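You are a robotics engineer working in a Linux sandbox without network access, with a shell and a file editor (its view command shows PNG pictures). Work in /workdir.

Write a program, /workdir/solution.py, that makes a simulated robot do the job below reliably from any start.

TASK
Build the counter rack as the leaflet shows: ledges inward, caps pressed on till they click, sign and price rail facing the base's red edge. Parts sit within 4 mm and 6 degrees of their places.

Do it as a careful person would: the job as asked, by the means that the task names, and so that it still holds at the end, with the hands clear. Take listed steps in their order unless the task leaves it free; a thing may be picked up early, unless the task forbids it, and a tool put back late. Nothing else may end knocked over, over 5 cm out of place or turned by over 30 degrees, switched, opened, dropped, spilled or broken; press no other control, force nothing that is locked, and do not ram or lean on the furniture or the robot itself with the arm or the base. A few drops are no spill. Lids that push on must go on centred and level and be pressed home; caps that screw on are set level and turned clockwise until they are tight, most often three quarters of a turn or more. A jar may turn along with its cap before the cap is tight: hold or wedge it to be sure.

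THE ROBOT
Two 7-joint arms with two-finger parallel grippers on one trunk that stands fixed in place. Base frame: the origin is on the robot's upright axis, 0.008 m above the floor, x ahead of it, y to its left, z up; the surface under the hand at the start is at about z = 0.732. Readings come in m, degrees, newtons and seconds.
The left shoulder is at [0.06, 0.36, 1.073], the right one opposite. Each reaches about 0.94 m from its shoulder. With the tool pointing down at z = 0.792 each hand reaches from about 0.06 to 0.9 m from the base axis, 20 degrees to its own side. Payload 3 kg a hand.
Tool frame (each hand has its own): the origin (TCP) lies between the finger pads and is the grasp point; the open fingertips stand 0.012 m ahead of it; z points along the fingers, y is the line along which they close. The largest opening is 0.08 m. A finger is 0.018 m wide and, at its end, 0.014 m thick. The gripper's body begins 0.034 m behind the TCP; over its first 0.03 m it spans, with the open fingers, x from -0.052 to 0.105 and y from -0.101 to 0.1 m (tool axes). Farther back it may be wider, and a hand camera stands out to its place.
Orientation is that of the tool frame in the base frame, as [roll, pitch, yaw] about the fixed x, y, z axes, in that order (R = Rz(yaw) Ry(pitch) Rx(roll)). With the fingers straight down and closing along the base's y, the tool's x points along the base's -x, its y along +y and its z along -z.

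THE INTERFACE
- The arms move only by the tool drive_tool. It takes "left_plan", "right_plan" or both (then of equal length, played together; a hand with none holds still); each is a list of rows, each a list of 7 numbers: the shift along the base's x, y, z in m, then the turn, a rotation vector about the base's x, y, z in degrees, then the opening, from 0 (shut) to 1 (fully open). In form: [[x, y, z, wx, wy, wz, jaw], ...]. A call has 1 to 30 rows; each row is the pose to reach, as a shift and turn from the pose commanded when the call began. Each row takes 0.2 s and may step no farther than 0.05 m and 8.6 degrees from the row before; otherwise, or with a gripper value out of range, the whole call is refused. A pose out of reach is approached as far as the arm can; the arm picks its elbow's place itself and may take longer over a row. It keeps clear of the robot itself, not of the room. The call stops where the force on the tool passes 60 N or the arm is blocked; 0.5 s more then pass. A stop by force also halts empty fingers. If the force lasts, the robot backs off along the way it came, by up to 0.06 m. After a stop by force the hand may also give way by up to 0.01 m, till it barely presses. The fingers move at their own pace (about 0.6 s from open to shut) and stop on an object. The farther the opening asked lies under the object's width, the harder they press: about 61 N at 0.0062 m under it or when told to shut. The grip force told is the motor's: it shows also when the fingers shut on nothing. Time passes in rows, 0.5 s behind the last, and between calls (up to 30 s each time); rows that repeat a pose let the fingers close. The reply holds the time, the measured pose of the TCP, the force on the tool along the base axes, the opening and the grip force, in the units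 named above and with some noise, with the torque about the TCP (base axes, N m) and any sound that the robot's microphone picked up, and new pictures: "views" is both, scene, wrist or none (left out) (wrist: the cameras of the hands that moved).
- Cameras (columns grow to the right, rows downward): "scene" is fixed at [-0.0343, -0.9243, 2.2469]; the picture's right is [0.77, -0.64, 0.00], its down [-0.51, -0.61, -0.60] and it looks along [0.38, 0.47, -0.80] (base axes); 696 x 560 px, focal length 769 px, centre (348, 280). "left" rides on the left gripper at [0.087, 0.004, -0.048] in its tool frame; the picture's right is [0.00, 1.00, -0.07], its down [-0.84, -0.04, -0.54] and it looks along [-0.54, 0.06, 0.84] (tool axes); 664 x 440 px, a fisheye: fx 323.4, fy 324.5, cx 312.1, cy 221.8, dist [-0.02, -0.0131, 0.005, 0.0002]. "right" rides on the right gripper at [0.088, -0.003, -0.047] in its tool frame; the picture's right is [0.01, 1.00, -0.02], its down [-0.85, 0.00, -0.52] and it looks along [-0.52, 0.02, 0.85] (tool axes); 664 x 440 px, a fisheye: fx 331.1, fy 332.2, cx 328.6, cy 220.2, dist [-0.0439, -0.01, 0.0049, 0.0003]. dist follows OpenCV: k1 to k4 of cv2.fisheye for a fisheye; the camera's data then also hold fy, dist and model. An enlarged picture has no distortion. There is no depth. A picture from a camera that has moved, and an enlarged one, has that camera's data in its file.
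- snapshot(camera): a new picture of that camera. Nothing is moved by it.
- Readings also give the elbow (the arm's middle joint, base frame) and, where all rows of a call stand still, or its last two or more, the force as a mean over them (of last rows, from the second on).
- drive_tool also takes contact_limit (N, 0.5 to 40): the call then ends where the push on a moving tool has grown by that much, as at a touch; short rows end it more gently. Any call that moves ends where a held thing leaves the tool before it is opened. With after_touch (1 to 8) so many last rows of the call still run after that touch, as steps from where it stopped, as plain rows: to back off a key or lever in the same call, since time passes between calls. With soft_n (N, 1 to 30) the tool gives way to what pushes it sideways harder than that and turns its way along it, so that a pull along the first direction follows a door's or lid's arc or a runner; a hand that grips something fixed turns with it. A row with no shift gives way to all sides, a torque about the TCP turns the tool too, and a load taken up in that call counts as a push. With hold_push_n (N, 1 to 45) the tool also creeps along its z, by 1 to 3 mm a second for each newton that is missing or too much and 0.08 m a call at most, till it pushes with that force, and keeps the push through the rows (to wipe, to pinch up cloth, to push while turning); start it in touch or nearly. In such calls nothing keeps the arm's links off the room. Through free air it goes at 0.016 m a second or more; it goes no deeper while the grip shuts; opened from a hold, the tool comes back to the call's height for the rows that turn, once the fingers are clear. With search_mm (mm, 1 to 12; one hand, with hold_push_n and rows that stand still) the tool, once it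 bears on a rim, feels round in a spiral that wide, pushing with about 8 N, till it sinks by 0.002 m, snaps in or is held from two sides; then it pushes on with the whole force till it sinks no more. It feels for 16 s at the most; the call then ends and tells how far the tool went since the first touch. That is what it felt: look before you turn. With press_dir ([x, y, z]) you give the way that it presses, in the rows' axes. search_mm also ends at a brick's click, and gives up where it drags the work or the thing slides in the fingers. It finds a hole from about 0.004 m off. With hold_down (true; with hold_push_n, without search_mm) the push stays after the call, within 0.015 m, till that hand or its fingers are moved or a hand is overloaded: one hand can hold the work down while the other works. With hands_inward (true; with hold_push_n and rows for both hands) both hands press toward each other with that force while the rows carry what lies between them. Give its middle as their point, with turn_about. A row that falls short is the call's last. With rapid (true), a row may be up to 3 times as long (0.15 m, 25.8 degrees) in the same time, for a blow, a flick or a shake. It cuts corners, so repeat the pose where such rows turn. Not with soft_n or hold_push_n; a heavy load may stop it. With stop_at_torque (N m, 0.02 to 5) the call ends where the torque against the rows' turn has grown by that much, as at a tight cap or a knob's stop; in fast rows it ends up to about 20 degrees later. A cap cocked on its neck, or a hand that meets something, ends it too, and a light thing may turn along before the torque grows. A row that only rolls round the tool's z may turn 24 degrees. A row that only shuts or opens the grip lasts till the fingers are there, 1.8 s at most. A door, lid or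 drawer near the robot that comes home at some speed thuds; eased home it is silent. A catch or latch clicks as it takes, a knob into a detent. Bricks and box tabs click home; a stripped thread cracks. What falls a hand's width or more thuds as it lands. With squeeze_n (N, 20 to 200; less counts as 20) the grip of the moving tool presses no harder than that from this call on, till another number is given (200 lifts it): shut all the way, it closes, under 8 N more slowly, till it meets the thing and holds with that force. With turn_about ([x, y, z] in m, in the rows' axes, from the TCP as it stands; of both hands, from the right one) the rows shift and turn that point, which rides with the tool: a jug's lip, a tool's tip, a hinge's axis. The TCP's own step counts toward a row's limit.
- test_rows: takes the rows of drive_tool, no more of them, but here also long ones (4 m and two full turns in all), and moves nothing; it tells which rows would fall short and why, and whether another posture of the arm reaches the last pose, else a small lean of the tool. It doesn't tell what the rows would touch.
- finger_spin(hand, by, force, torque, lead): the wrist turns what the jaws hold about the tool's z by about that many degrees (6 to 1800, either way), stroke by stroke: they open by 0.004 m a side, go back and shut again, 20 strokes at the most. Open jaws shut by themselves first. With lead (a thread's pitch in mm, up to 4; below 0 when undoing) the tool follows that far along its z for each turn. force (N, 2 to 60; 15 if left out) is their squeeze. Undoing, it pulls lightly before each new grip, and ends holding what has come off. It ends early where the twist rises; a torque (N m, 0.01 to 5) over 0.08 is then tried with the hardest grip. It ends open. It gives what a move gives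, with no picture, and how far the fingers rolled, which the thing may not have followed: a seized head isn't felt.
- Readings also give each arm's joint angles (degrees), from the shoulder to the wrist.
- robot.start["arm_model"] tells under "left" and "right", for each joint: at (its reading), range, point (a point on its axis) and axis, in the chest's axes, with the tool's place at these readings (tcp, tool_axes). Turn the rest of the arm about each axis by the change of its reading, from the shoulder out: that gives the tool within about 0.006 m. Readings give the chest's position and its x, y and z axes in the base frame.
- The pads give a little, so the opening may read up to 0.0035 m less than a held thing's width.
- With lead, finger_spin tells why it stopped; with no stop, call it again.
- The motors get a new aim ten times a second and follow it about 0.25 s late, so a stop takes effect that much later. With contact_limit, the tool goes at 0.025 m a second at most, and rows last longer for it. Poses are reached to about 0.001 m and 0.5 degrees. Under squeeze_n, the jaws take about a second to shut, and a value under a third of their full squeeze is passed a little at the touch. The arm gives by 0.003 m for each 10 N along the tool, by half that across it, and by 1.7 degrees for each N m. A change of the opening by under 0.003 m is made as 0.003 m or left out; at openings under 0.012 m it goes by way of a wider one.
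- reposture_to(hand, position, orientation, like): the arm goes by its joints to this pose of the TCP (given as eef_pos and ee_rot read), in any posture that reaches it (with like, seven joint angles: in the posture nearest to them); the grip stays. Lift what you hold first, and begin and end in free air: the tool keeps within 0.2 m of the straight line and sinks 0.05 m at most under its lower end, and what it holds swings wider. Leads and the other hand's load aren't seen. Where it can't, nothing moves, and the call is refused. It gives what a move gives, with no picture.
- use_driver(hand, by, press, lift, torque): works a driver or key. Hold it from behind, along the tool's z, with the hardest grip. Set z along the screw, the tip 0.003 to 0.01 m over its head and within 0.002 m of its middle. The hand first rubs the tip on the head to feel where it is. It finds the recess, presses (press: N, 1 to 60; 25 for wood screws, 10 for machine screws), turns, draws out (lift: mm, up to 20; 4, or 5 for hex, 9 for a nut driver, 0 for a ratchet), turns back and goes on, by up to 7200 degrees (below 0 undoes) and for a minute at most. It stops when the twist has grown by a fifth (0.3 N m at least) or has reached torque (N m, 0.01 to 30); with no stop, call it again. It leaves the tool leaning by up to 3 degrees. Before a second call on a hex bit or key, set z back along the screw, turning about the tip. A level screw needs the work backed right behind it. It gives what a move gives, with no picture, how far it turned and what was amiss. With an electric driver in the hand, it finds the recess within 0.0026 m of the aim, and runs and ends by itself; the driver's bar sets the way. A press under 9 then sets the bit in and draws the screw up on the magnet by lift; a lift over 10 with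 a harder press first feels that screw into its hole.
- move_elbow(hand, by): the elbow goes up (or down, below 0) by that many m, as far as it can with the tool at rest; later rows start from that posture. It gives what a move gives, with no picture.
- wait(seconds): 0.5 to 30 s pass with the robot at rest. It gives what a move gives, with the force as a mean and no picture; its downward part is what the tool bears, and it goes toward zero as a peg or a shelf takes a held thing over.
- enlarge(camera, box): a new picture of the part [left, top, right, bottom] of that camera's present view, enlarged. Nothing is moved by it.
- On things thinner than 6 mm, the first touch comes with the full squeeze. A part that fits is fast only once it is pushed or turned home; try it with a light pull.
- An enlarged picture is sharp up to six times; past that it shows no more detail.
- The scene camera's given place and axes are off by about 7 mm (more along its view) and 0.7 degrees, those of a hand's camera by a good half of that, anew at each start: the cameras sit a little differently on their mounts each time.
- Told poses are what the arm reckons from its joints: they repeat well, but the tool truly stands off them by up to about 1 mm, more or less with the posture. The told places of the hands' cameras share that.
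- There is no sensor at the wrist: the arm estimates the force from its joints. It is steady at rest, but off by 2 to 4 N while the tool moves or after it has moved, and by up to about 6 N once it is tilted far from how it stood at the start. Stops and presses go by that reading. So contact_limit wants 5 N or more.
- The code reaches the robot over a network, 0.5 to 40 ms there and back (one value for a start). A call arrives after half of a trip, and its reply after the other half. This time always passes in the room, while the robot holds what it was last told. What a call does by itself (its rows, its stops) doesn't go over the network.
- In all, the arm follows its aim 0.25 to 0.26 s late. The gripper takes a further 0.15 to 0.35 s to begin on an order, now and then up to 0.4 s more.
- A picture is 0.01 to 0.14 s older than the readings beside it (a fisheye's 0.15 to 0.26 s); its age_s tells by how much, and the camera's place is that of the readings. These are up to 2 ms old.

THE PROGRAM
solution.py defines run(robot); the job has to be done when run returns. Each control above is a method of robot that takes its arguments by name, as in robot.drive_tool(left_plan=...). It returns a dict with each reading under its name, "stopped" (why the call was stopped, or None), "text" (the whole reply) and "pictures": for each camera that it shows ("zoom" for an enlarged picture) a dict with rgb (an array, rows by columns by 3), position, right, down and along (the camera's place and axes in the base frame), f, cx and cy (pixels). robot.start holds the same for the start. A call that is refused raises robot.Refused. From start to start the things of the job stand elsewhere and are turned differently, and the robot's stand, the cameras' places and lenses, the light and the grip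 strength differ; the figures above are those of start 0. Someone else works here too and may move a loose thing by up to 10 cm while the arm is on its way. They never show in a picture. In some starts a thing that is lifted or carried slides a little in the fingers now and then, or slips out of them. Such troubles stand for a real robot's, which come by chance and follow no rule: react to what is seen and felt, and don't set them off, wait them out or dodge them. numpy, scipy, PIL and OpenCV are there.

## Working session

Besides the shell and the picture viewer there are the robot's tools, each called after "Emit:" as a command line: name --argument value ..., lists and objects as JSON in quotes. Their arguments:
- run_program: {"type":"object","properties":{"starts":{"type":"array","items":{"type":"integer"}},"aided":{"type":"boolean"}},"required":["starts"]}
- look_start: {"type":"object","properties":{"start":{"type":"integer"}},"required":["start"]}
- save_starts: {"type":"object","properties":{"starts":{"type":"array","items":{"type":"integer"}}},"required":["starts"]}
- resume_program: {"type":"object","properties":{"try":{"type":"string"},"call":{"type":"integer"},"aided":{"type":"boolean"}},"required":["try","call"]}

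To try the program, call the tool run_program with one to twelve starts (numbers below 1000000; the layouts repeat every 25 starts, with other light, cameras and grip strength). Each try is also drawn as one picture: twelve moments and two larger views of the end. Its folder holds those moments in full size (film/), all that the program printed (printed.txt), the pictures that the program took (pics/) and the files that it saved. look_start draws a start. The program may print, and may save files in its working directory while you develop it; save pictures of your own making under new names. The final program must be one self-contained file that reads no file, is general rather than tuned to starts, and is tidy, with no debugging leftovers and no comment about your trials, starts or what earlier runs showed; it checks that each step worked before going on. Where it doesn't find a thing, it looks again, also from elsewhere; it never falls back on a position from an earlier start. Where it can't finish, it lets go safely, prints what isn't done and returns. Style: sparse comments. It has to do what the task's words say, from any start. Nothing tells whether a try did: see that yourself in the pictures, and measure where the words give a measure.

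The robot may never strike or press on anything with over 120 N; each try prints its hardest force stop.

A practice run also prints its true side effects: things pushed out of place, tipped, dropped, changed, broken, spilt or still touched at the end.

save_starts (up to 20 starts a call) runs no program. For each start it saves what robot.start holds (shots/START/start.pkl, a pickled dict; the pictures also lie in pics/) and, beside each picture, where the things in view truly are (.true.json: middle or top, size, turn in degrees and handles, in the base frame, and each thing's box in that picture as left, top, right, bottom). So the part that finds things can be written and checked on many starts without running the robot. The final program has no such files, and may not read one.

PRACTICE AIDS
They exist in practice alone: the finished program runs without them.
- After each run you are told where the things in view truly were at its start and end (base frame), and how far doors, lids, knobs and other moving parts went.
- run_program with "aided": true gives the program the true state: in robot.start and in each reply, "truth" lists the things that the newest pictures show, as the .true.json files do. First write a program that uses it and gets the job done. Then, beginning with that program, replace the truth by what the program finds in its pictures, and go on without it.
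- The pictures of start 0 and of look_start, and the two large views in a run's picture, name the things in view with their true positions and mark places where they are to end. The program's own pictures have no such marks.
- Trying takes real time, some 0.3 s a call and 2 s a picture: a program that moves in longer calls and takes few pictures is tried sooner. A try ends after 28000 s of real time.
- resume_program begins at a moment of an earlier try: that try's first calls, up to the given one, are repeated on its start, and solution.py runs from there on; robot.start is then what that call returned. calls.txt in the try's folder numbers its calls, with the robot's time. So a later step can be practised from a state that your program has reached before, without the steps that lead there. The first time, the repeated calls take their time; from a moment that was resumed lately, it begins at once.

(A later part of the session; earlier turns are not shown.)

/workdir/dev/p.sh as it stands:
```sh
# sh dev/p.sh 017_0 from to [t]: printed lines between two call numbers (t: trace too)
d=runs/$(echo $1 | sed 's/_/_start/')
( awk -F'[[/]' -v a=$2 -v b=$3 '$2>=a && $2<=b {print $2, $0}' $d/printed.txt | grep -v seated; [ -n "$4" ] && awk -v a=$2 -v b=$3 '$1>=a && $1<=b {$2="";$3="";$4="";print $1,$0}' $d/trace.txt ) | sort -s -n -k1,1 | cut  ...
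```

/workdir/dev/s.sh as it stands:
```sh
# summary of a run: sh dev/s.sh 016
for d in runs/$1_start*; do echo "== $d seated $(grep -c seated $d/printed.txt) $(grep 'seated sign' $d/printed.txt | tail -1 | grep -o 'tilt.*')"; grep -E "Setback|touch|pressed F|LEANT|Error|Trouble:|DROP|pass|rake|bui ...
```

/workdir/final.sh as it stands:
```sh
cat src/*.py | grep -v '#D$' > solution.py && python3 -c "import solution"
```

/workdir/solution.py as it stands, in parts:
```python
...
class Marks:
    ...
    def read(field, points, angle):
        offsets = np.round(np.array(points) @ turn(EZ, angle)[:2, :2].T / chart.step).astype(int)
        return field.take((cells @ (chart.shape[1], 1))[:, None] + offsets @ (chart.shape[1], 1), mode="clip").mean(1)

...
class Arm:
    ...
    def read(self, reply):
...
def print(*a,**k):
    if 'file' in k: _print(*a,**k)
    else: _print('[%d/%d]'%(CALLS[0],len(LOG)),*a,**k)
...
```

Emit:
run_program --starts '[350,351,352,353,354,355,356]'

```text
start 350: the program ran to its end; ended at 1867 s after 1214 calls; force stops 0; side effects: none; picture: runs/059_start350/film.png
truly, at the start (base frame, m): shelf board middle [0.717, 0.345, 0.75], turned -8.0 degrees; yellow header sign middle [0.902, 0.229, 0.784], turned -94.0 degrees; green price rail middle [0.852, 0.232, 0.764], turned -94.0 degrees; shelf board middle [0.695, 0.176, 0.75], turned -7.0 degrees; counter rack base middle [0.756, -0.057, 0.753], turned -96.0 degrees; long beam middle [0.618, -0.079, 0.744], turned -103.0 degrees; long beam middle [0.547, -0.064, 0.744], turned -100.0 degrees; short beam middle [0.756, -0.252, 0.744], turned -1.0 degrees; short beam middle [0.753, -0.307, 0.744], turned -9.0 degrees; short beam middle [0.741, -0.345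, 0.744], turned -2.0 degrees; long beam middle [0.58, -0.377, 0.744], turned -114.0 degrees; long beam middle [0.532, -0.3, 0.744], turned -100.0 degrees; short beam middle [0.734, -0.407, 0.744], turned -35.0 degrees; rack post middle [0.755, -0.493, 0.831], turned 83.0 degrees; rack post middle [0.701, -0.486, 0.831], turned -7.0 degrees; rack post middle [0.757, -0.554, 0.831], turned -7.0 degrees
truly, at the end (base frame, m): shelf board middle [0.649, -0.056, 0.813], turned -96.0 degrees; yellow header sign middle [0.717, -0.063, 0.928], turned -95.0 degrees; green price rail middle [0.582, -0.05, 0.908], turned -96.0 degrees; shelf board middle [0.65, -0.056, 0.903], turned -95.0 degrees; counter rack base middle [0.649, -0.056, 0.753], turned -95.0 degrees; long beam middle [0.714, -0.062, 0.895], turned 85.0 degrees; long beam middle [0.714, -0.062, 0.804], turned 85.0 degrees; short beam middle [0.64, -0.164, 0.895], turned -5.0 degrees; short beam middle [0.639, -0.165, 0.804], turned -5.0 degrees; short beam middle [0.661, 0.053, 0.804], turned 174.0 degrees; long beam middle [0.586, -0.049, 0.804], turned -96.0 degrees; long beam middle [0.586, -0.05, 0.895], turned -96.0 degrees; short beam middle [0.66, 0.053, 0.895], turned 174.0 degrees; rack post middle [0.596, 0.06, 0.831], turned -96.0 degrees; rack post middle [0.575, -0.159, 0.831], turned -5.0 degrees; rack post middle [0.725, 0.048, 0.831], turned 175.0 degrees
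                                                                                                                                                                                                                                                                                                                                                                                                                                                                                                                                                                                                                                                                                                                                                                                                                                                                                                                                                                                                                                                                                                                                                                                                                                                                                                                                                                                                                                                                                                                                                                                                                                                                                                                                                                                                                                                                                                                                                                                                                                                                                                                                                                                                                                                                                                                                                                                                                                                                                                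                                                                         
real 1915 cpu 242 mem 407

start 351: the program ran to its end; ended at 2267 s after 1393 calls; force stops 0; side effects: none; picture: runs/059_start351/film.png
truly, at the start (base frame, m): shelf board middle [0.671, 0.491, 0.763], turned 7.0 degrees; yellow header sign middle [0.936, 0.374, 0.796], turned 70.0 degrees; green price rail middle [0.89, 0.391, 0.777], turned 70.0 degrees; shelf board middle [0.641, 0.312, 0.763], turned 6.0 degrees; counter rack base middle [0.756, 0.088, 0.767], turned -68.0 degrees; long beam middle [0.624, 0.005, 0.758], turned -85.0 degrees; long beam middle [0.556, 0.02, 0.758], turned -85.0 degrees; short beam middle [0.815, -0.075, 0.758], turned 9.0 degrees; short beam middle [0.805, -0.118, 0.758], turned 2.0 degrees; short beam middle [0.823, -0.171, 0.758], turned 5.0 degrees; long beam middle [0.661, -0.244, 0.758], turned -93.0 degrees; long beam middle [0.606, -0.217, 0.758], turned -77.0 degrees; short beam middle [0.83, -0.216, 0.758], turned 23.0 degrees; rack post middle [0.846, -0.262, 0.843], turned 117.0 degrees; rack post middle [0.799, -0.286, 0.843], turned 27.0 degrees; rack post middle [0.881, -0.311, 0.843], turned 27.0 degrees
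truly, at the end (base frame, m): shelf board middle [0.665, -0.035, 0.825], turned 112.0 degrees; yellow header sign middle [0.726, -0.009, 0.937], turned -68.0 degrees; green price rail middle [0.603, -0.061, 0.918], turned -68.0 degrees; shelf board middle [0.665, -0.034, 0.913], turned 112.0 degrees; counter rack base middle [0.665, -0.035, 0.767], turned -68.0 degrees; long beam middle [0.607, -0.059, 0.816], turned -68.0 degrees; long beam middle [0.723, -0.011, 0.905], turned 112.0 degrees; short beam middle [0.706, -0.133, 0.817], turned 22.0 degrees; short beam middle [0.624, 0.064, 0.905], turned -158.0 degrees; short beam middle [0.624, 0.064, 0.817], turned -158.0 degrees; long beam middle [0.723, -0.01, 0.816], turned 112.0 degrees; long beam middle [0.607, -0.058, 0.905], turned -68.0 degrees; short beam middle [0.705, -0.133, 0.905], turned 22.0 degrees; rack post middle [0.683, 0.089, 0.843], turned -158.0 degrees; rack post middle [0.566, 0.041, 0.843], turned -68.0 degrees; rack post middle [0.765, -0.11, 0.843], turned 112.0 degrees
                                                                                                                                                                                                                                                                                                                                                                                                                                                                                                                                                                                                                                                                                                                                                                                                                                                                                                                                                                                                                                                                                                                                                                                                                                                                                                                                                                                   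                                                                                                                                                                                                                                                                                                                                                                                                                                                                                                                                                                                                                                                                                                                                                                                                                                                                                                                                                                                                                                                                                                                                                                                      
real 2530 cpu 546 mem 415

start 352: the program ran to its end; ended at 1603 s after 1065 calls; force stops 0; side effects: none; picture: runs/059_start352/film.png
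truly, at the start (base frame, m): shelf board middle [0.624, 0.457, 0.753], turned -9.0 degrees; yellow header sign middle [0.882, 0.363, 0.785], turned 57.0 degrees; green price rail middle [0.841, 0.389, 0.766], turned 57.0 degrees; shelf board middle [0.655, 0.269, 0.753], turned 5.0 degrees; counter rack base middle [0.752, 0.038, 0.756], turned -76.0 degrees; long beam middle [0.626, 0.003, 0.748], turned -78.0 degrees; long beam middle [0.556, 0.076, 0.748], turned -93.0 degrees; short beam middle [0.81, -0.122, 0.748], turned -2.0 degrees; short beam middle [0.786, -0.167, 0.748], turned 7.0 degrees; short beam middle [0.827, -0.221, 0.748], turned 7.0 degrees; long beam middle [0.619, -0.276, 0.748], turned -95.0 degrees; long beam middle [0.579, -0.251, 0.748], turned -91.0 degrees; short beam middle [0.801, -0.275, 0.748], turned 15.0 degrees; rack post middle [0.882, -0.322, 0.831], turned 89.0 degrees; rack post middle [0.83, -0.321, 0.831], turned -1.0 degrees; rack post middle [0.891, -0.38, 0.831], turned -4.0 degrees
truly, at the end (base frame, m): shelf board middle [0.65, -0.005, 0.9], turned -76.0 degrees; yellow header sign middle [0.713, 0.009, 0.924], turned -76.0 degrees; green price rail middle [0.586, -0.021, 0.905], turned -76.0 degrees; shelf board middle [0.65, -0.005, 0.813], turned 104.0 degrees; counter rack base middle [0.649, -0.005, 0.756], turned -76.0 degrees; long beam middle [0.59, -0.019, 0.892], turned -76.0 degrees; long beam middle [0.709, 0.01, 0.805], turned 104.0 degrees; short beam middle [0.624, 0.096, 0.805], turned -166.0 degrees; short beam middle [0.676, -0.107, 0.805], turned 14.0 degrees; short beam middle [0.675, -0.106, 0.892], turned 13.0 degrees; long beam middle [0.59, -0.02, 0.805], turned -76.0 degrees; long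 beam middle [0.709, 0.009, 0.892], turned 104.0 degrees; short beam middle [0.624, 0.096, 0.892], turned -166.0 degrees; rack post middle [0.684, 0.112, 0.831], turned -166.0 degrees; rack post middle [0.615, -0.122, 0.831], turned 14.0 degrees; rack post middle [0.563, 0.082, 0.831], turned -76.0 degrees
                                                                                                                                                                                                                                                                                                                                                                                                                                                                                                                                                                                                                                                                                                                                                                                                                                                                                                                                                                                                                                                                                                                                                                                                                                                                                                                                                                                                                                                                                                                                                                                                                                                                                                                                                                                                                                                                                                                                                                                                                                                                                                                                                                            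                                                                                                                                                                                                                                                                                                                                                                                             
real 1716 cpu 209 mem 484

start 353: the program ran to its end; ended at 1542 s after 1048 calls; force stops 0; side effects: none; picture: runs/059_start353/film.png
truly, at the start (base frame, m): shelf board middle [0.66, 0.443, 0.754], turned 2.0 degrees; yellow header sign middle [0.875, 0.351, 0.787], turned -89.0 degrees; green price rail middle [0.826, 0.351, 0.767], turned -89.0 degrees; shelf board middle [0.672, 0.264, 0.754], turned 1.0 degrees; counter rack base middle [0.776, 0.047, 0.758], turned -90.0 degrees; long beam middle [0.582, 0.039, 0.749], turned -88.0 degrees; long beam middle [0.629, 0.053, 0.749], turned -91.0 degrees; short beam middle [0.817, -0.123, 0.749], turned -11.0 degrees; short beam middle [0.789, -0.193, 0.749], turned -4.0 degrees; short beam middle [0.817, -0.242, 0.749], turned -15.0 degrees; long beam middle [0.608, -0.228, 0.749], turned -91.0 degrees; long beam middle [0.564, -0.192, 0.749], turned -88.0 degrees; short beam middle [0.769, -0.297, 0.749], turned -4.0 degrees; rack post middle [0.846, -0.368, 0.834], turned 74.0 degrees; rack post middle [0.795, -0.353, 0.834], turned -16.0 degrees; rack post middle [0.839, -0.427, 0.834], turned -16.0 degrees
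truly, at the end (base frame, m): shelf board middle [0.634, 0.025, 0.816], turned 90.0 degrees; yellow header sign middle [0.701, 0.025, 0.929], turned -90.0 degrees; green price rail middle [0.567, 0.024, 0.909], turned -90.0 degrees; shelf board middle [0.635, 0.025, 0.904], turned 90.0 degrees; counter rack base middle [0.634, 0.025, 0.758], turned -90.0 degrees; long beam middle [0.697, 0.025, 0.896], turned 90.0 degrees; long beam middle [0.698, 0.025, 0.807], turned 90.0 degrees; short beam middle [0.635, -0.082, 0.808], turned 0.0 degrees; short beam middle [0.635, -0.082, 0.896], turned 0.0 degrees; short beam middle [0.634, 0.132, 0.896], turned -180.0 degrees; long beam middle [0.572, 0.025, 0.896], turned -90.0 degrees; long beam middle [0.572, 0.025, 0.807], turned -90.0 degrees; short beam middle [0.635, 0.132, 0.808], turned -180.0 degrees; rack post middle [0.698, 0.133, 0.834], turned -180.0 degrees; rack post middle [0.57, 0.133, 0.834], turned -90.0 degrees; rack post middle [0.699, -0.083, 0.834], turned 90.0 degrees
                                                                                                                                                                                                                                                                                                                                                                                                                                                                                                                                                                                                                                                                                                                                                                                                                                                                                                                                                                                                                                                                                                                                                                                                                                                                                                                                                                                                  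                                                                                                                                                                                                                                                                                                                                                                                                                                                                                                                                                                                                                                                                                                                                                                                                                                                                                                                                                                                                                                                                                                                                                                       
real 1653 cpu 200 mem 422

start 354: the program ran to its end; ended at 1616 s after 1101 calls; force stops 0; side effects: none; picture: runs/059_start354/film.png
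truly, at the start (base frame, m): shelf board middle [0.655, 0.434, 0.754], turned -3.0 degrees; yellow header sign middle [0.865, 0.342, 0.788], turned -91.0 degrees; green price rail middle [0.814, 0.343, 0.768], turned -91.0 degrees; shelf board middle [0.658, 0.274, 0.754], turned 6.0 degrees; counter rack base middle [0.761, 0.046, 0.757], turned -85.0 degrees; long beam middle [0.627, 0.077, 0.748], turned -81.0 degrees; long beam middle [0.565, 0.087, 0.748], turned -80.0 degrees; short beam middle [0.79, -0.135, 0.748], turned -4.0 degrees; short beam middle [0.819, -0.173, 0.748], turned 2.0 degrees; short beam middle [0.81, -0.21, 0.748], turned 2.0 degrees; long beam middle [0.644, -0.293, 0.748], turned -90.0 degrees; long beam middle [0.582, -0.295, 0.748], turned -99.0 degrees; short beam middle [0.848, -0.253, 0.748], turned 4.0 degrees; rack post middle [0.89, -0.324, 0.836], turned 92.0 degrees; rack post middle [0.835, -0.326, 0.836], turned 2.0 degrees; rack post middle [0.903, -0.384, 0.836], turned 2.0 degrees
truly, at the end (base frame, m): shelf board middle [0.645, 0.001, 0.908], turned -85.0 degrees; yellow header sign middle [0.714, 0.008, 0.934], turned -85.0 degrees; green price rail middle [0.576, -0.005, 0.913], turned -85.0 degrees; shelf board middle [0.645, 0.001, 0.817], turned 95.0 degrees; counter rack base middle [0.645, 0.002, 0.757], turned -85.0 degrees; long beam middle [0.581, -0.004, 0.9], turned -85.0 degrees; long beam middle [0.71, 0.008, 0.9], turned 95.0 degrees; short beam middle [0.635, 0.112, 0.9], turned -175.0 degrees; short beam middle [0.656, -0.108, 0.809], turned 5.0 degrees; short beam middle [0.635, 0.112, 0.809], turned -175.0 degrees; long beam middle [0.581, -0.003, 0.809], turned -85.0 degrees; long beam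 middle [0.71, 0.008, 0.809], turned 95.0 degrees; short beam middle [0.655, -0.108, 0.9], turned 5.0 degrees; rack post middle [0.701, 0.119, 0.836], turned -175.0 degrees; rack post middle [0.59, -0.115, 0.836], turned 5.0 degrees; rack post middle [0.721, -0.103, 0.836], turned 95.0 degrees
                                                                                                                                                                                                                                                                                                                                                                                                                                                                                                                                                                                                                                                                                                                                                                                                                                                                                                                                                                                                                                                                                                                                                                                                                                                                                                                                                                                                                                                                                                                                                                                                                                                                                                                                                                                                                                                                                                                                                                                                                                                                                                                                                                                         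                                                                                                                                                                                                                                                                                                                                                                                
real 1676 cpu 193 mem 408

start 355: the program ran to its end; ended at 1867 s after 1223 calls; force stops 0; side effects: none; picture: runs/059_start355/film.png
truly, at the start (base frame, m): shelf board middle [0.639, 0.488, 0.766], turned -7.0 degrees; yellow header sign middle [0.85, 0.403, 0.8], turned 97.0 degrees; green price rail middle [0.799, 0.396, 0.78], turned 97.0 degrees; shelf board middle [0.659, 0.297, 0.766], turned 5.0 degrees; counter rack base middle [0.805, 0.087, 0.77], turned -83.0 degrees; long beam middle [0.62, 0.014, 0.76], turned -98.0 degrees; long beam middle [0.56, 0.014, 0.76], turned -87.0 degrees; short beam middle [0.842, -0.097, 0.76], turned -1.0 degrees; short beam middle [0.832, -0.149, 0.76], turned 9.0 degrees; short beam middle [0.851, -0.189, 0.76], turned 17.0 degrees; long beam middle [0.673, -0.216, 0.76], turned -84.0 degrees; long beam middle [0.596, -0.219, 0.76], turned -93.0 degrees; short beam middle [0.862, -0.243, 0.76], turned 11.0 degrees; rack post middle [0.845, -0.334, 0.848], turned 114.0 degrees; rack post middle [0.795, -0.356, 0.848], turned 24.0 degrees; rack post middle [0.88, -0.385, 0.848], turned 24.0 degrees
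truly, at the end (base frame, m): shelf board middle [0.64, 0.049, 0.83], turned -83.0 degrees; yellow header sign middle [0.708, 0.056, 0.947], turned -83.0 degrees; green price rail middle [0.57, 0.04, 0.926], turned -83.0 degrees; shelf board middle [0.639, 0.048, 0.921], turned 97.0 degrees; counter rack base middle [0.639, 0.048, 0.77], turned -83.0 degrees; long beam middle [0.705, 0.057, 0.821], turned 97.0 degrees; long beam middle [0.704, 0.057, 0.913], turned 97.0 degrees; short beam middle [0.627, 0.159, 0.821], turned -173.0 degrees; short beam middle [0.653, -0.062, 0.821], turned 7.0 degrees; short beam middle [0.652, -0.062, 0.913], turned 7.0 degrees; long beam middle [0.575, 0.041, 0.821], turned -83.0 degrees; long beam middle [0.575, 0.04, 0.913], turned -83.0 degrees; short beam middle [0.627, 0.159, 0.913], turned -173.0 degrees; rack post middle [0.719, -0.055, 0.848], turned 97.0 degrees; rack post middle [0.587, -0.07, 0.848], turned 7.0 degrees; rack post middle [0.692, 0.167, 0.848], turned -173.0 degrees
                                                                                                                                                                                                                                                                                                                                                                                                                                                                                                                                                                                                                                                                                                                                                                                                                                                                                                                                                                                                                                                                                                                                                                                                                                                                                                                                                                                                        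                                                                                                                                                                                                                                                                                                                                                                                                                                                                                                                                                                                                                                                                                                                                                                                                                                                                                                                                                                                                                                                                                                                                                                 
real 1946 cpu 235 mem 416

start 356: the program ran to its end; ended at 1586 s after 1078 calls; force stops 0; side effects: none; picture: runs/059_start356/film.png
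truly, at the start (base frame, m): shelf board middle [0.648, 0.441, 0.759], turned 9.0 degrees; yellow header sign middle [0.856, 0.336, 0.792], turned 94.0 degrees; green price rail middle [0.807, 0.333, 0.772], turned -86.0 degrees; shelf board middle [0.665, 0.275, 0.759], turned 2.0 degrees; counter rack base middle [0.749, 0.031, 0.762], turned -82.0 degrees; long beam middle [0.617, 0.008, 0.753], turned -87.0 degrees; long beam middle [0.565, 0.085, 0.753], turned -93.0 degrees; short beam middle [0.877, -0.132, 0.753], turned -6.0 degrees; short beam middle [0.82, -0.183, 0.753], turned 13.0 degrees; short beam middle [0.856, -0.22, 0.753], turned 3.0 degrees; long beam middle [0.655, -0.221, 0.753], turned -87.0 degrees; long beam middle [0.59, -0.285, 0.753], turned -101.0 degrees; short beam middle [0.821, -0.277, 0.753], turned 6.0 degrees; rack post middle [0.832, -0.344, 0.839], turned 86.0 degrees; rack post middle [0.779, -0.339, 0.839], turned -4.0 degrees; rack post middle [0.837, -0.403, 0.839], turned 0.0 degrees
truly, at the end (base frame, m): shelf board middle [0.645, 0.0, 0.909], turned 98.0 degrees; yellow header sign middle [0.711, 0.009, 0.934], turned -82.0 degrees; green price rail middle [0.578, -0.009, 0.914], turned -82.0 degrees; shelf board middle [0.644, 0.0, 0.82], turned 98.0 degrees; counter rack base middle [0.645, 0.0, 0.762], turned -82.0 degrees; long beam middle [0.583, -0.009, 0.812], turned -82.0 degrees; long beam middle [0.708, 0.009, 0.901], turned 98.0 degrees; short beam middle [0.66, -0.106, 0.901], turned 8.0 degrees; short beam middle [0.66, -0.106, 0.812], turned 8.0 degrees; short beam middle [0.631, 0.107, 0.812], turned -172.0 degrees; long beam middle [0.583, -0.009, 0.901], turned -82.0 degrees; long beam middle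 [0.708, 0.008, 0.812], turned 98.0 degrees; short beam middle [0.63, 0.106, 0.901], turned -172.0 degrees; rack post middle [0.597, -0.116, 0.839], turned 8.0 degrees; rack post middle [0.694, 0.116, 0.839], turned -172.0 degrees; rack post middle [0.567, 0.098, 0.839], turned -82.0 degrees
                                                                                                                                                                                                                                                                                                                                                                                                                                                                                                                                                                                                                                                                                                                                                                                                                                                                                                                                                                                                                                                                                                                                                                                                                                                                                                                                                                                                                                                                                                                                                                                                                                                                                                                                                                                                                                                                                                                                                                                                                                                                                                                                                                                           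                                                                                                                                                                                                                                                                                                                                                                              
real 1694 cpu 211 mem 408
```

```bash
cd /workdir; sh dev/s.sh 059 14 2>&1 | cut -c1-110; df -h . | tail -1
```

```text
== runs/059_start350 seated 69 tilt 3.8
[466/94] Setback: a long beam stands otherwise than it seemed
[697/140] Setback: a long beam is not where it was
[987/193] rake price rail [-36.01   2.35  -0.  ] [0.86 0.23 0.78] [ 0.34 -0.02 -0.94] [ 0.
[1002/195] Setback: a price rail is not where it was
[1087/214] Setback: a price rail is not where it was
[1214/240] The rack is built.
== runs/059_start351 seated 34 tilt 3.6
[207/38] Setback: a short beam slipped out of the fingers
[350/65] Setback: the fingers missed a cap
[526/96] Setback: a post slipped out of the fingers
[660/123] pass [0.56 0.24 1.08] [-0.2   0.79 -0.57] [ 0.07 -0.57 -0.82] [42.69 -0.   20.67
[703/128] Setback: a short beam slipped out of the fingers
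[761/141] pass [0.56 0.24 0.95] [-0.2  -0.64 -0.74] [-0.18  0.59 -0.79] [-36.75   0.    28
[1291/252] rake price rail [-34.65  12.85   0.  ] [0.9  0.39 0.8 ] [ 0.47 -0.17 -0.87] [-0
[1393/272] The rack is built.
== runs/059_start352 seated 42 tilt 3.9
[857/177]    pressed False [ 0.3 -0.1 13.4] 8.723935323417532
[889/180] Setback: a sign slipped out of the fingers
[1065/213] The rack is built.
== runs/059_start353 seated 45 tilt 3.9
[720/149] Setback: a cap is not where it was
[844/172]    pressed False [-0.9 -1.5 12.6] 8.527796983501478
[1048/210] The rack is built.
== runs/059_start354 seated 41 tilt 3.7
[429/82] Setback: a short beam is not where it was
[603/116]    touch 1 0 [-1.2 -0.5 -1.2] [4.65 0.66 0.73]
[613/118]    touch 1 1.5 [ 1.5  0.4 -1. ] [6.37 0.79 0.52]
[1101/220] The rack is built.
== runs/059_start355 seated 61 tilt 3.6
[313/53] Setback: a post slipped out of the fingers
[363/66] pass [ 0.64 -0.24  0.95] [ 0.12 -0.67 -0.73] [ 0.29  0.72 -0.63] [  0.     0.   1
[612/118] Setback: a board slipped out of the fingers
[740/145] Setback: the upper left beam does not lie in the fingers as planned
[928/184] Setback: a cap slipped out of the fingers
[1223/245] The rack is built.
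== runs/059_start356 seated 42 tilt 3.7
[914/180]    touch 1 0 [ 0.2 -0.2  1.8] [0.11 0.32 6.12]
[923/182]    touch 1 0 [-1.2  0.2  0.6] [0.2  0.2  6.66]
[925/182] Setback: the cap 3 does not go in
[1078/214] The rack is built.
/dev/vda        252G   13G   69G  16% /
```

```bash
cd /workdir && W=220 sh dev/p.sh 059_354 585 630 t | cut -c1-200 | head -70; echo; W=200 sh dev/p.sh 059_356 903 926 t
```

```text
585    right [0.6084, -0.0214, 0.9674] [-0.9, -0.7, -1.0] 0.005
586    right [0.6088, -0.0215, 0.9674] [-0.8, -0.7, -1.2] 0.005
[588/114]    track 0.84 0.77 [ 0.57 -0.22] 0.13 0.05
[588/114]    grip 0.93 [0.97 0.81] [ 0.02 -0.22 -0.75] [-0.01  0.39 -0.09]
589    right [0.6088, -0.0216, 0.9663] [-1.2, -0.3, -0.7] 0.005
590    right [0.6095, -0.0223, 0.9666] [-1.8, -1.3, -1.0] 0.005
591    right [0.6095, -0.0222, 0.9665] [-1.4, -1.1, -0.4] 0.005
592    right [0.6097, -0.0221, 0.9666] [-2.1, -0.9, -0.4] 0.005
593    right [0.6095, -0.022, 0.8477] [-1.5, -0.1, 0.2] 0.005
[594/114]    leg 0 [-0.05 -0.26  0.02] [-0.39 -0.   -0.22] [-2.3 -0.1  1.1]
594    right [0.6092, -0.0222, 0.8396] [-2.3, -0.1, 1.1] 0.005
595    right [0.6093, -0.0221, 0.84] [-2.3, -0.1, 1.1] 0.005
[597/116]    track 0.72 0.81 [-0.5  -0.24] 0.05 0.13
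[597/116]    grip 0.86 [0.91 0.72] [-0.43  0.31  0.1 ] [-0.08  0.63 -0.03]
598    right [0.61, -0.0227, 0.8401] [-2.3, -0.1, 0.0] 0.005
599    right [0.609, -0.0229, 0.8397] [-1.8, -0.1, -0.3] 0.005
600    right [0.6093, -0.0227, 0.8392] [-2.1, -0.4, -0.8] 0.005
601    right [0.6096, -0.0225, 0.84] [-1.6, 0.6, -1.1] 0.005
602    right [0.5845, -0.0256, 0.8411] [0.7, 0.6, -1.9] 0.005 stopped in row 9 (right hand): the force on the tool changed by as much as was asked; the commanded pose now lies on the row's line, as fa
[603/116]    touch 1 0 [-1.2 -0.5 -1.2] [4.65 0.66 0.73]
[603/116]    leg 1 [-0.3   4.56  0.83] [-0.22  0.27  0.17] [-1.2 -0.5 -1.2]
603    right [0.5821, -0.0252, 0.8406] [-1.2, -0.5, -1.2] 0.005 stopped in row 2 (right hand): the force on the tool changed by as much as was asked; the commanded pose now lies on the row's line, as 
604    right [0.6098, -0.0227, 0.8395] [-1.6, -0.1, -0.7] 0.005
605    right [0.6098, -0.0227, 0.8394] [-1.6, -0.1, -0.6] 0.005
[607/118]    track 0.79 0.81 [-0.26 -0.29] 0.27 0.12
[607/118]    grip 0.86 [0.91 0.72] [ 0.23 -0.08  0.03] [-0.08 -0.02 -0.04]
608    right [0.6102, -0.0239, 0.8393] [-3.0, 0.0, -0.4] 0.005
609    right [0.6091, -0.0248, 0.8403] [-1.7, 0.4, -1.1] 0.005
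610    right [0.608, -0.0241, 0.8391] [-1.4, 0.4, -0.4] 0.005
611    right [0.6092, -0.0239, 0.8397] [-2.8, 0.2, -0.7] 0.005
612    right [0.5852, -0.0263, 0.8405] [-0.6, 0.4, 0.6] 0.005 stopped in row 8 (right hand): the force on the tool changed by as much as was asked; the commanded pose now lies on the row's line, as fa
[613/118]    touch 1 1.5 [ 1.5  0.4 -1. ] [6.37 0.79 0.52]
[613/118]    leg 1 [1.31 6.12 0.51] [ 0.13 -0.01  0.95] [ 1.5  0.4 -1. ]
613    right [0.5835, -0.0263, 0.8403] [1.5, 0.4, -1.0] 0.005 stopped in row 3 (right hand): the force on the tool changed by as much as was asked; the commanded pose now lies on the row's line, as fa
614    right [0.6085, -0.0246, 0.8387] [-2.3, 0.6, 0.1] 0.005
615    right [0.6084, -0.0244, 0.839] [-2.3, 0.6, 0.1] 0.005
[617/120]    track 0.80 0.83 [-0.36 -0.11] 0.13 0.12
[617/120]    grip 0.86 [0.94 0.66] [-0.1   0.01 -0.18] [-0.02 -0.04 -0.05]
618    right [0.6074, -0.0216, 0.8386] [-1.6, -0.1, -0.1] 0.005
619    right [0.6087, -0.0214, 0.8405] [-2.5, -0.2, -0.1] 0.005
620    right [0.6082, -0.021, 0.8401] [-1.5, -1.3, -0.6] 0.005
621    right [0.6083, -0.0212, 0.84] [-1.5, -1.3, -0.7] 0.005
[622/120]    leg 1 [-1.84  0.12  0.18] [-0.08  0.13  0.18] [-0.3 -0.4 -0.1]
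622    right [0.5767, -0.0239, 0.8398] [-0.3, -0.4, -0.1] 0.005
623    right [0.5767, -0.024, 0.8396] [-0.4, -0.3, -0.1] 0.005
[625/122]    track 0.88 0.82 [ 0.29 -0.03] 0.06 0.12
626    right [0.5768, -0.024, 0.8396] [-0.4, -0.4, -0.1] 0.005
[627/122]    leg 2 [ 0.17 -0.14  1.21] [-0.08 -0.37  0.12] [-1.8  0.6  4.1]
627    right [0.5767, -0.0242, 0.818] [-1.8, 0.6, 4.1] 0.005
628    right [0.5767, -0.0242, 0.8163] [-3.0, -0.5, 0.8] 0.013
629    right [0.609, -0.0221, 0.9658] [-2.0, 0.5, -1.3] 0.013
630    right [0.609, -0.0222, 0.9657] [-2.0, 0.5, -1.3] 0.013

903    right [0.6948, 0.1216, 0.9797] [-1.0, 0.4, -0.5] 0.0225 right hand out of reach, approached as far as the arm can: row 1
904    right [0.6949, 0.1216, 0.9797] [-1.1, 0.5, -0.4] 0.0225
[906/178]    track 0.80 0.67 [-0.28 -0.13] 0.28 0.13
[906/178]    grip 0.93 [0.94 0.85] [ 0.05 -0.16  0.09] [ 0.09  0.47 -0.05]
907    right [0.6939, 0.1216, 0.9794] [-0.3, 1.3, -0.8] 0.0225
[908/178]    leg 0 [0.13 0.   0.44] [ 0.07 -0.   -0.07] [-0.1  0.  -0.3]
908    right [0.6943, 0.122, 0.949] [-0.1, 0.0, -0.3] 0.0225
909    right [0.6943, 0.1219, 0.9491] [-0.1, 0.0, -0.4] 0.0225
[911/180]    track 0.80 0.56 [ 0.3  -0.45] 0.59 0.33
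[911/180]    slid 0.73 0.84 [-0.    0.23]
[911/180]    grip 0.73 [0.9  0.48] [-0.07  0.26 -0.  ] [-0.05  0.    0.05]
912    right [0.6913, 0.1209, 0.9485] [-0.3, -0.3, -0.2] 0.0225
913    right [0.692, 0.1212, 0.941] [0.4, -0.4, 1.3] 0.0225 stopped in row 4 (right hand): the force on the tool changed by as much as was asked; the commanded pose now lies on the row's line, as far 
[914/180]    touch 1 0 [ 0.2 -0.2  1.8] [0.11 0.32 6.12]
[914/180]    leg 1 [0.34 0.39 6.13] [ 0.31 -0.25  0.13] [ 0.2 -0.2  1.8]
914    right [0.6916, 0.1213, 0.9406] [0.2, -0.2, 1.8] 0.0225 stopped in row 2 (right hand): the force on the tool changed by as much as was asked; the commanded pose now lies on the row's line, as fa
915    right [0.6906, 0.1201, 0.9488] [0.7, 0.2, -0.8] 0.0225
916    right [0.6906, 0.1202, 0.9489] [0.7, 0.2, -0.8] 0.0225
[918/182]    track 0.81 0.50 [ 1.36 -0.33] 0.56 0.44
[918/182]    grip 0.76 [0.92 0.52] [-0.33  0.17  0.56] [-0.03 -0.52  0.02]
919    right [0.6906, 0.1205, 0.949] [0.5, 0.3, 0.0] 0.0225
920    right [0.6907, 0.1201, 0.949] [0.2, 0.3, 0.1] 0.0225
921    right [0.6909, 0.1212, 0.9491] [0.9, 0.0, -1.0] 0.0225
922    right [0.6914, 0.1215, 0.9415] [-1.4, -0.4, 0.4] 0.0225 stopped in row 4 (right hand): the force on the tool changed by as much as was asked; the commanded pose now lies on the row's line, as f
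[923/182]    touch 1 0 [-1.2  0.2  0.6] [0.2  0.2  6.66]
[923/182]    leg 1 [0.35 0.11 6.66] [-0.18 -0.02  0.14] [-1.2  0.2  0.6]
923    right [0.6915, 0.1211, 0.9415] [-1.2, 0.2, 0.6] 0.0225 stopped in row 2 (right hand): the force on the tool changed by as much as was asked; the commanded pose now lies on the row's line, as fa
924    right [0.6908, 0.1207, 0.9486] [-0.8, 0.5, -2.2] 0.0225
[925/182] Setback: the cap 3 does not go in
925    right [0.6939, 0.122, 0.9793] [-0.6, 0.1, -1.0] 0.0225
926    left [0.3891, 0.4017, 1.1279] [0.3, -0.1, -0.8] 0.0801
```

View /workdir/runs/059_start356/film.png

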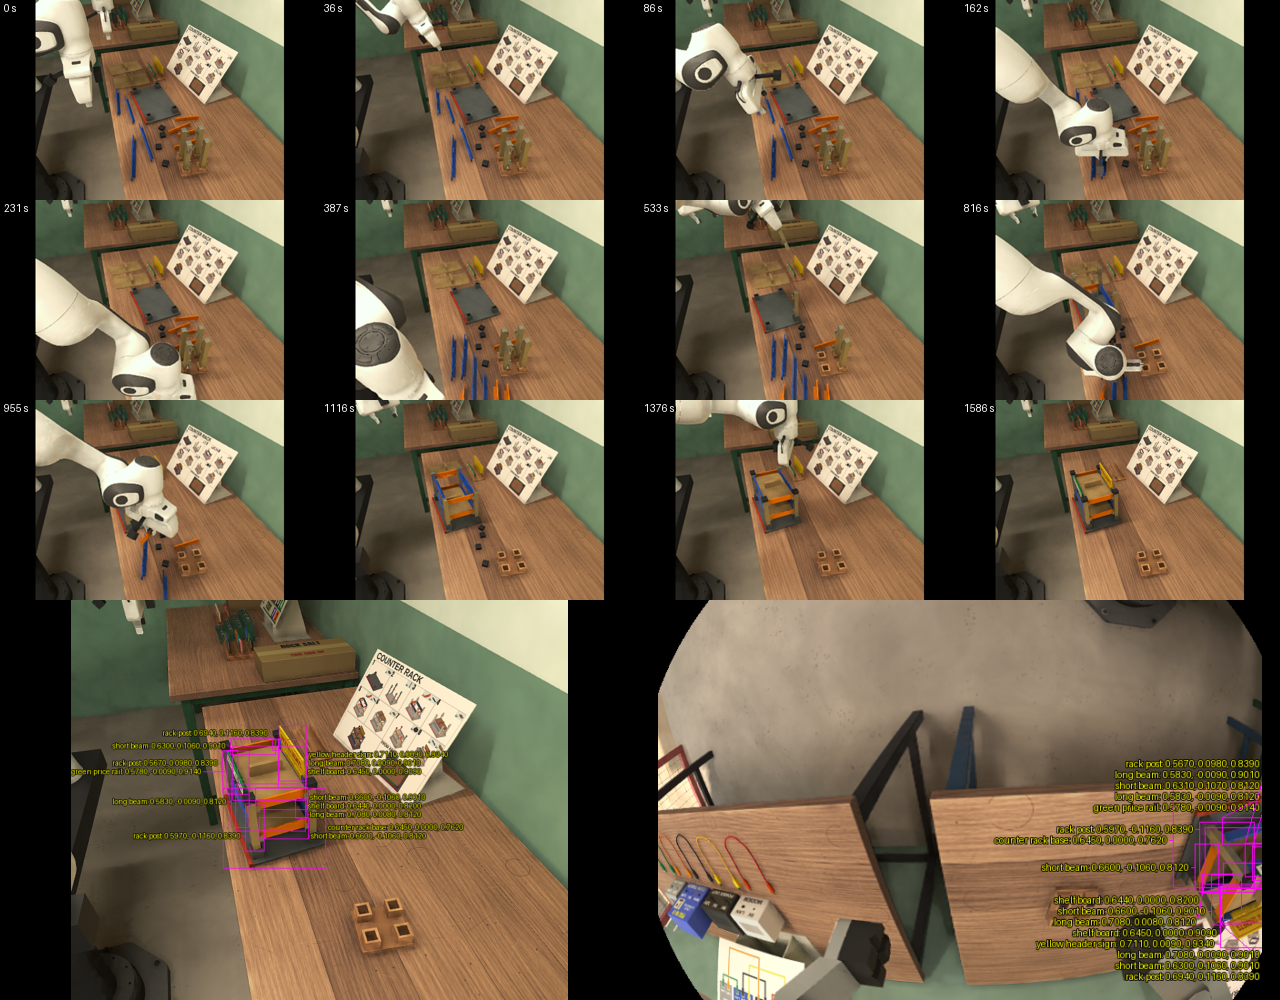

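```bash
cd /workdir && cp -r src data/src_bak13 && sh final.sh && wc solution.py && awk 'length>125' solution.py | wc -l; grep -n "print(" solution.py; grep -n "open(\|pickle\|truth\|#D\|import " solution.py; grep -n "#" solution.py | grep -v "# -----"; python3 -m pyflakes solution.py 2>&1 | head; python3 - <<'E'
import ast,re,collections
src=open('solution.py').read()
t=ast.parse(src)
names=collections.Counter(re.findall(r'[A-Za-z_]\w*',src))
for n in ast.walk(t):
    if isinstance(n,(ast.FunctionDef,ast.ClassDef)) and names[n.name]<2: print('unused def',n.name)
    if isinstance(n,ast.Name) and isinstance(n.ctx,ast.Store) and names[n.id]<2: print('unused name',n.id,n.lineno)
    if isinstance(n,ast.Attribute) and isinstance(n.ctx,ast.Store) and names[n.attr]<2: print('unused attr',n.attr,n.lineno)
for f in ast.walk(t):
    if isinstance(f,ast.FunctionDef):
        st={n.id for n in ast.walk(f) if isinstance(n,ast.Name) and isinstance(n.ctx,ast.Store)}|{a.arg for a in f.args.args}
        ld={n.id for n in ast.walk(f) if isinstance(n,ast.Name) and isinstance(n.ctx,ast.Load)}
        for v in st-ld-{'_','self'}: print('unused local',f.name,v)
E
```

```text
  2748  16660 137986 solution.py
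0
2452:def footprint(points):
2480:        base = footprint(self.rack.base.corners)
2481:        found = [thing for thing in self.loose if tilt_of(thing.pose) > 8 or cross(footprint(thing.corners), base)]
2485:        return any(cross(footprint(thing.corners), footprint(other.corners))
2532:        others = [(thing.kind, footprint(thing.corners)) for thing in self.besides(*self.rack.things)]
2540:                            if any(cross(hull, footprint(points)) for points in ground))
2577:            in_way = any(cross(footprint(thing.corners), footprint(points)) for points in ground)
2720:                print(f"Setback: {trouble}")
2736:                print(f"Setback: {trouble}")
2744:        print("The rack is built.")
2746:        print("Not done:", ", ".join(seat.name for seat in job.rack.seats if not seat.thing) or "the last check")
2748:        print("Not done: the whole rack, as its parts were not found")
2:import contextlib
3:import functools
4:import itertools
5:import re
6:from collections import defaultdict, namedtuple
8:import cv2
9:import numpy as np
10:from numpy.linalg import inv
11:from scipy import ndimage
12:from scipy.optimize import linear_sum_assignment
13:from scipy.sparse.csgraph import dijkstra
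14:from scipy.spatial import ConvexHull, KDTree
15:from scipy.spatial.transform import Rotation
385:# The right arm's last links about their common joint, grown for the elbow's sway; the left arm mirrors them.
938:        # Turned to the light, the rail's label is as white as the leaflet's paper.
1339:MISSED = 3  # what a miss adds to the cost of a grasp
1340:FUTILE = 4  # so many misses, and something else is tried
1432:# tool: where the tool goes, in the thing's frame. grip: the thing in the tool's frame once the pads have squared it.
1688:        # Between the short sides' posts the hand gets only just deep enough to start a beam in its pockets.
1755:        # The board on their ledges tips the beams inward as far as the pockets allow.
1770:# Where a hand looks (x, y to its own side, height over the bench), from how far, and its yaw and pitch.
2137:            # A leaning grip swings the thing's foot aside, and its stand follows part of the way.
2259:                # Down here the posts hide too much of a beam to tell how it has slid.
2269:            # The force reading drifts, so a first touch may be false.
python3.13: No module named pyflakes
unused def run
```

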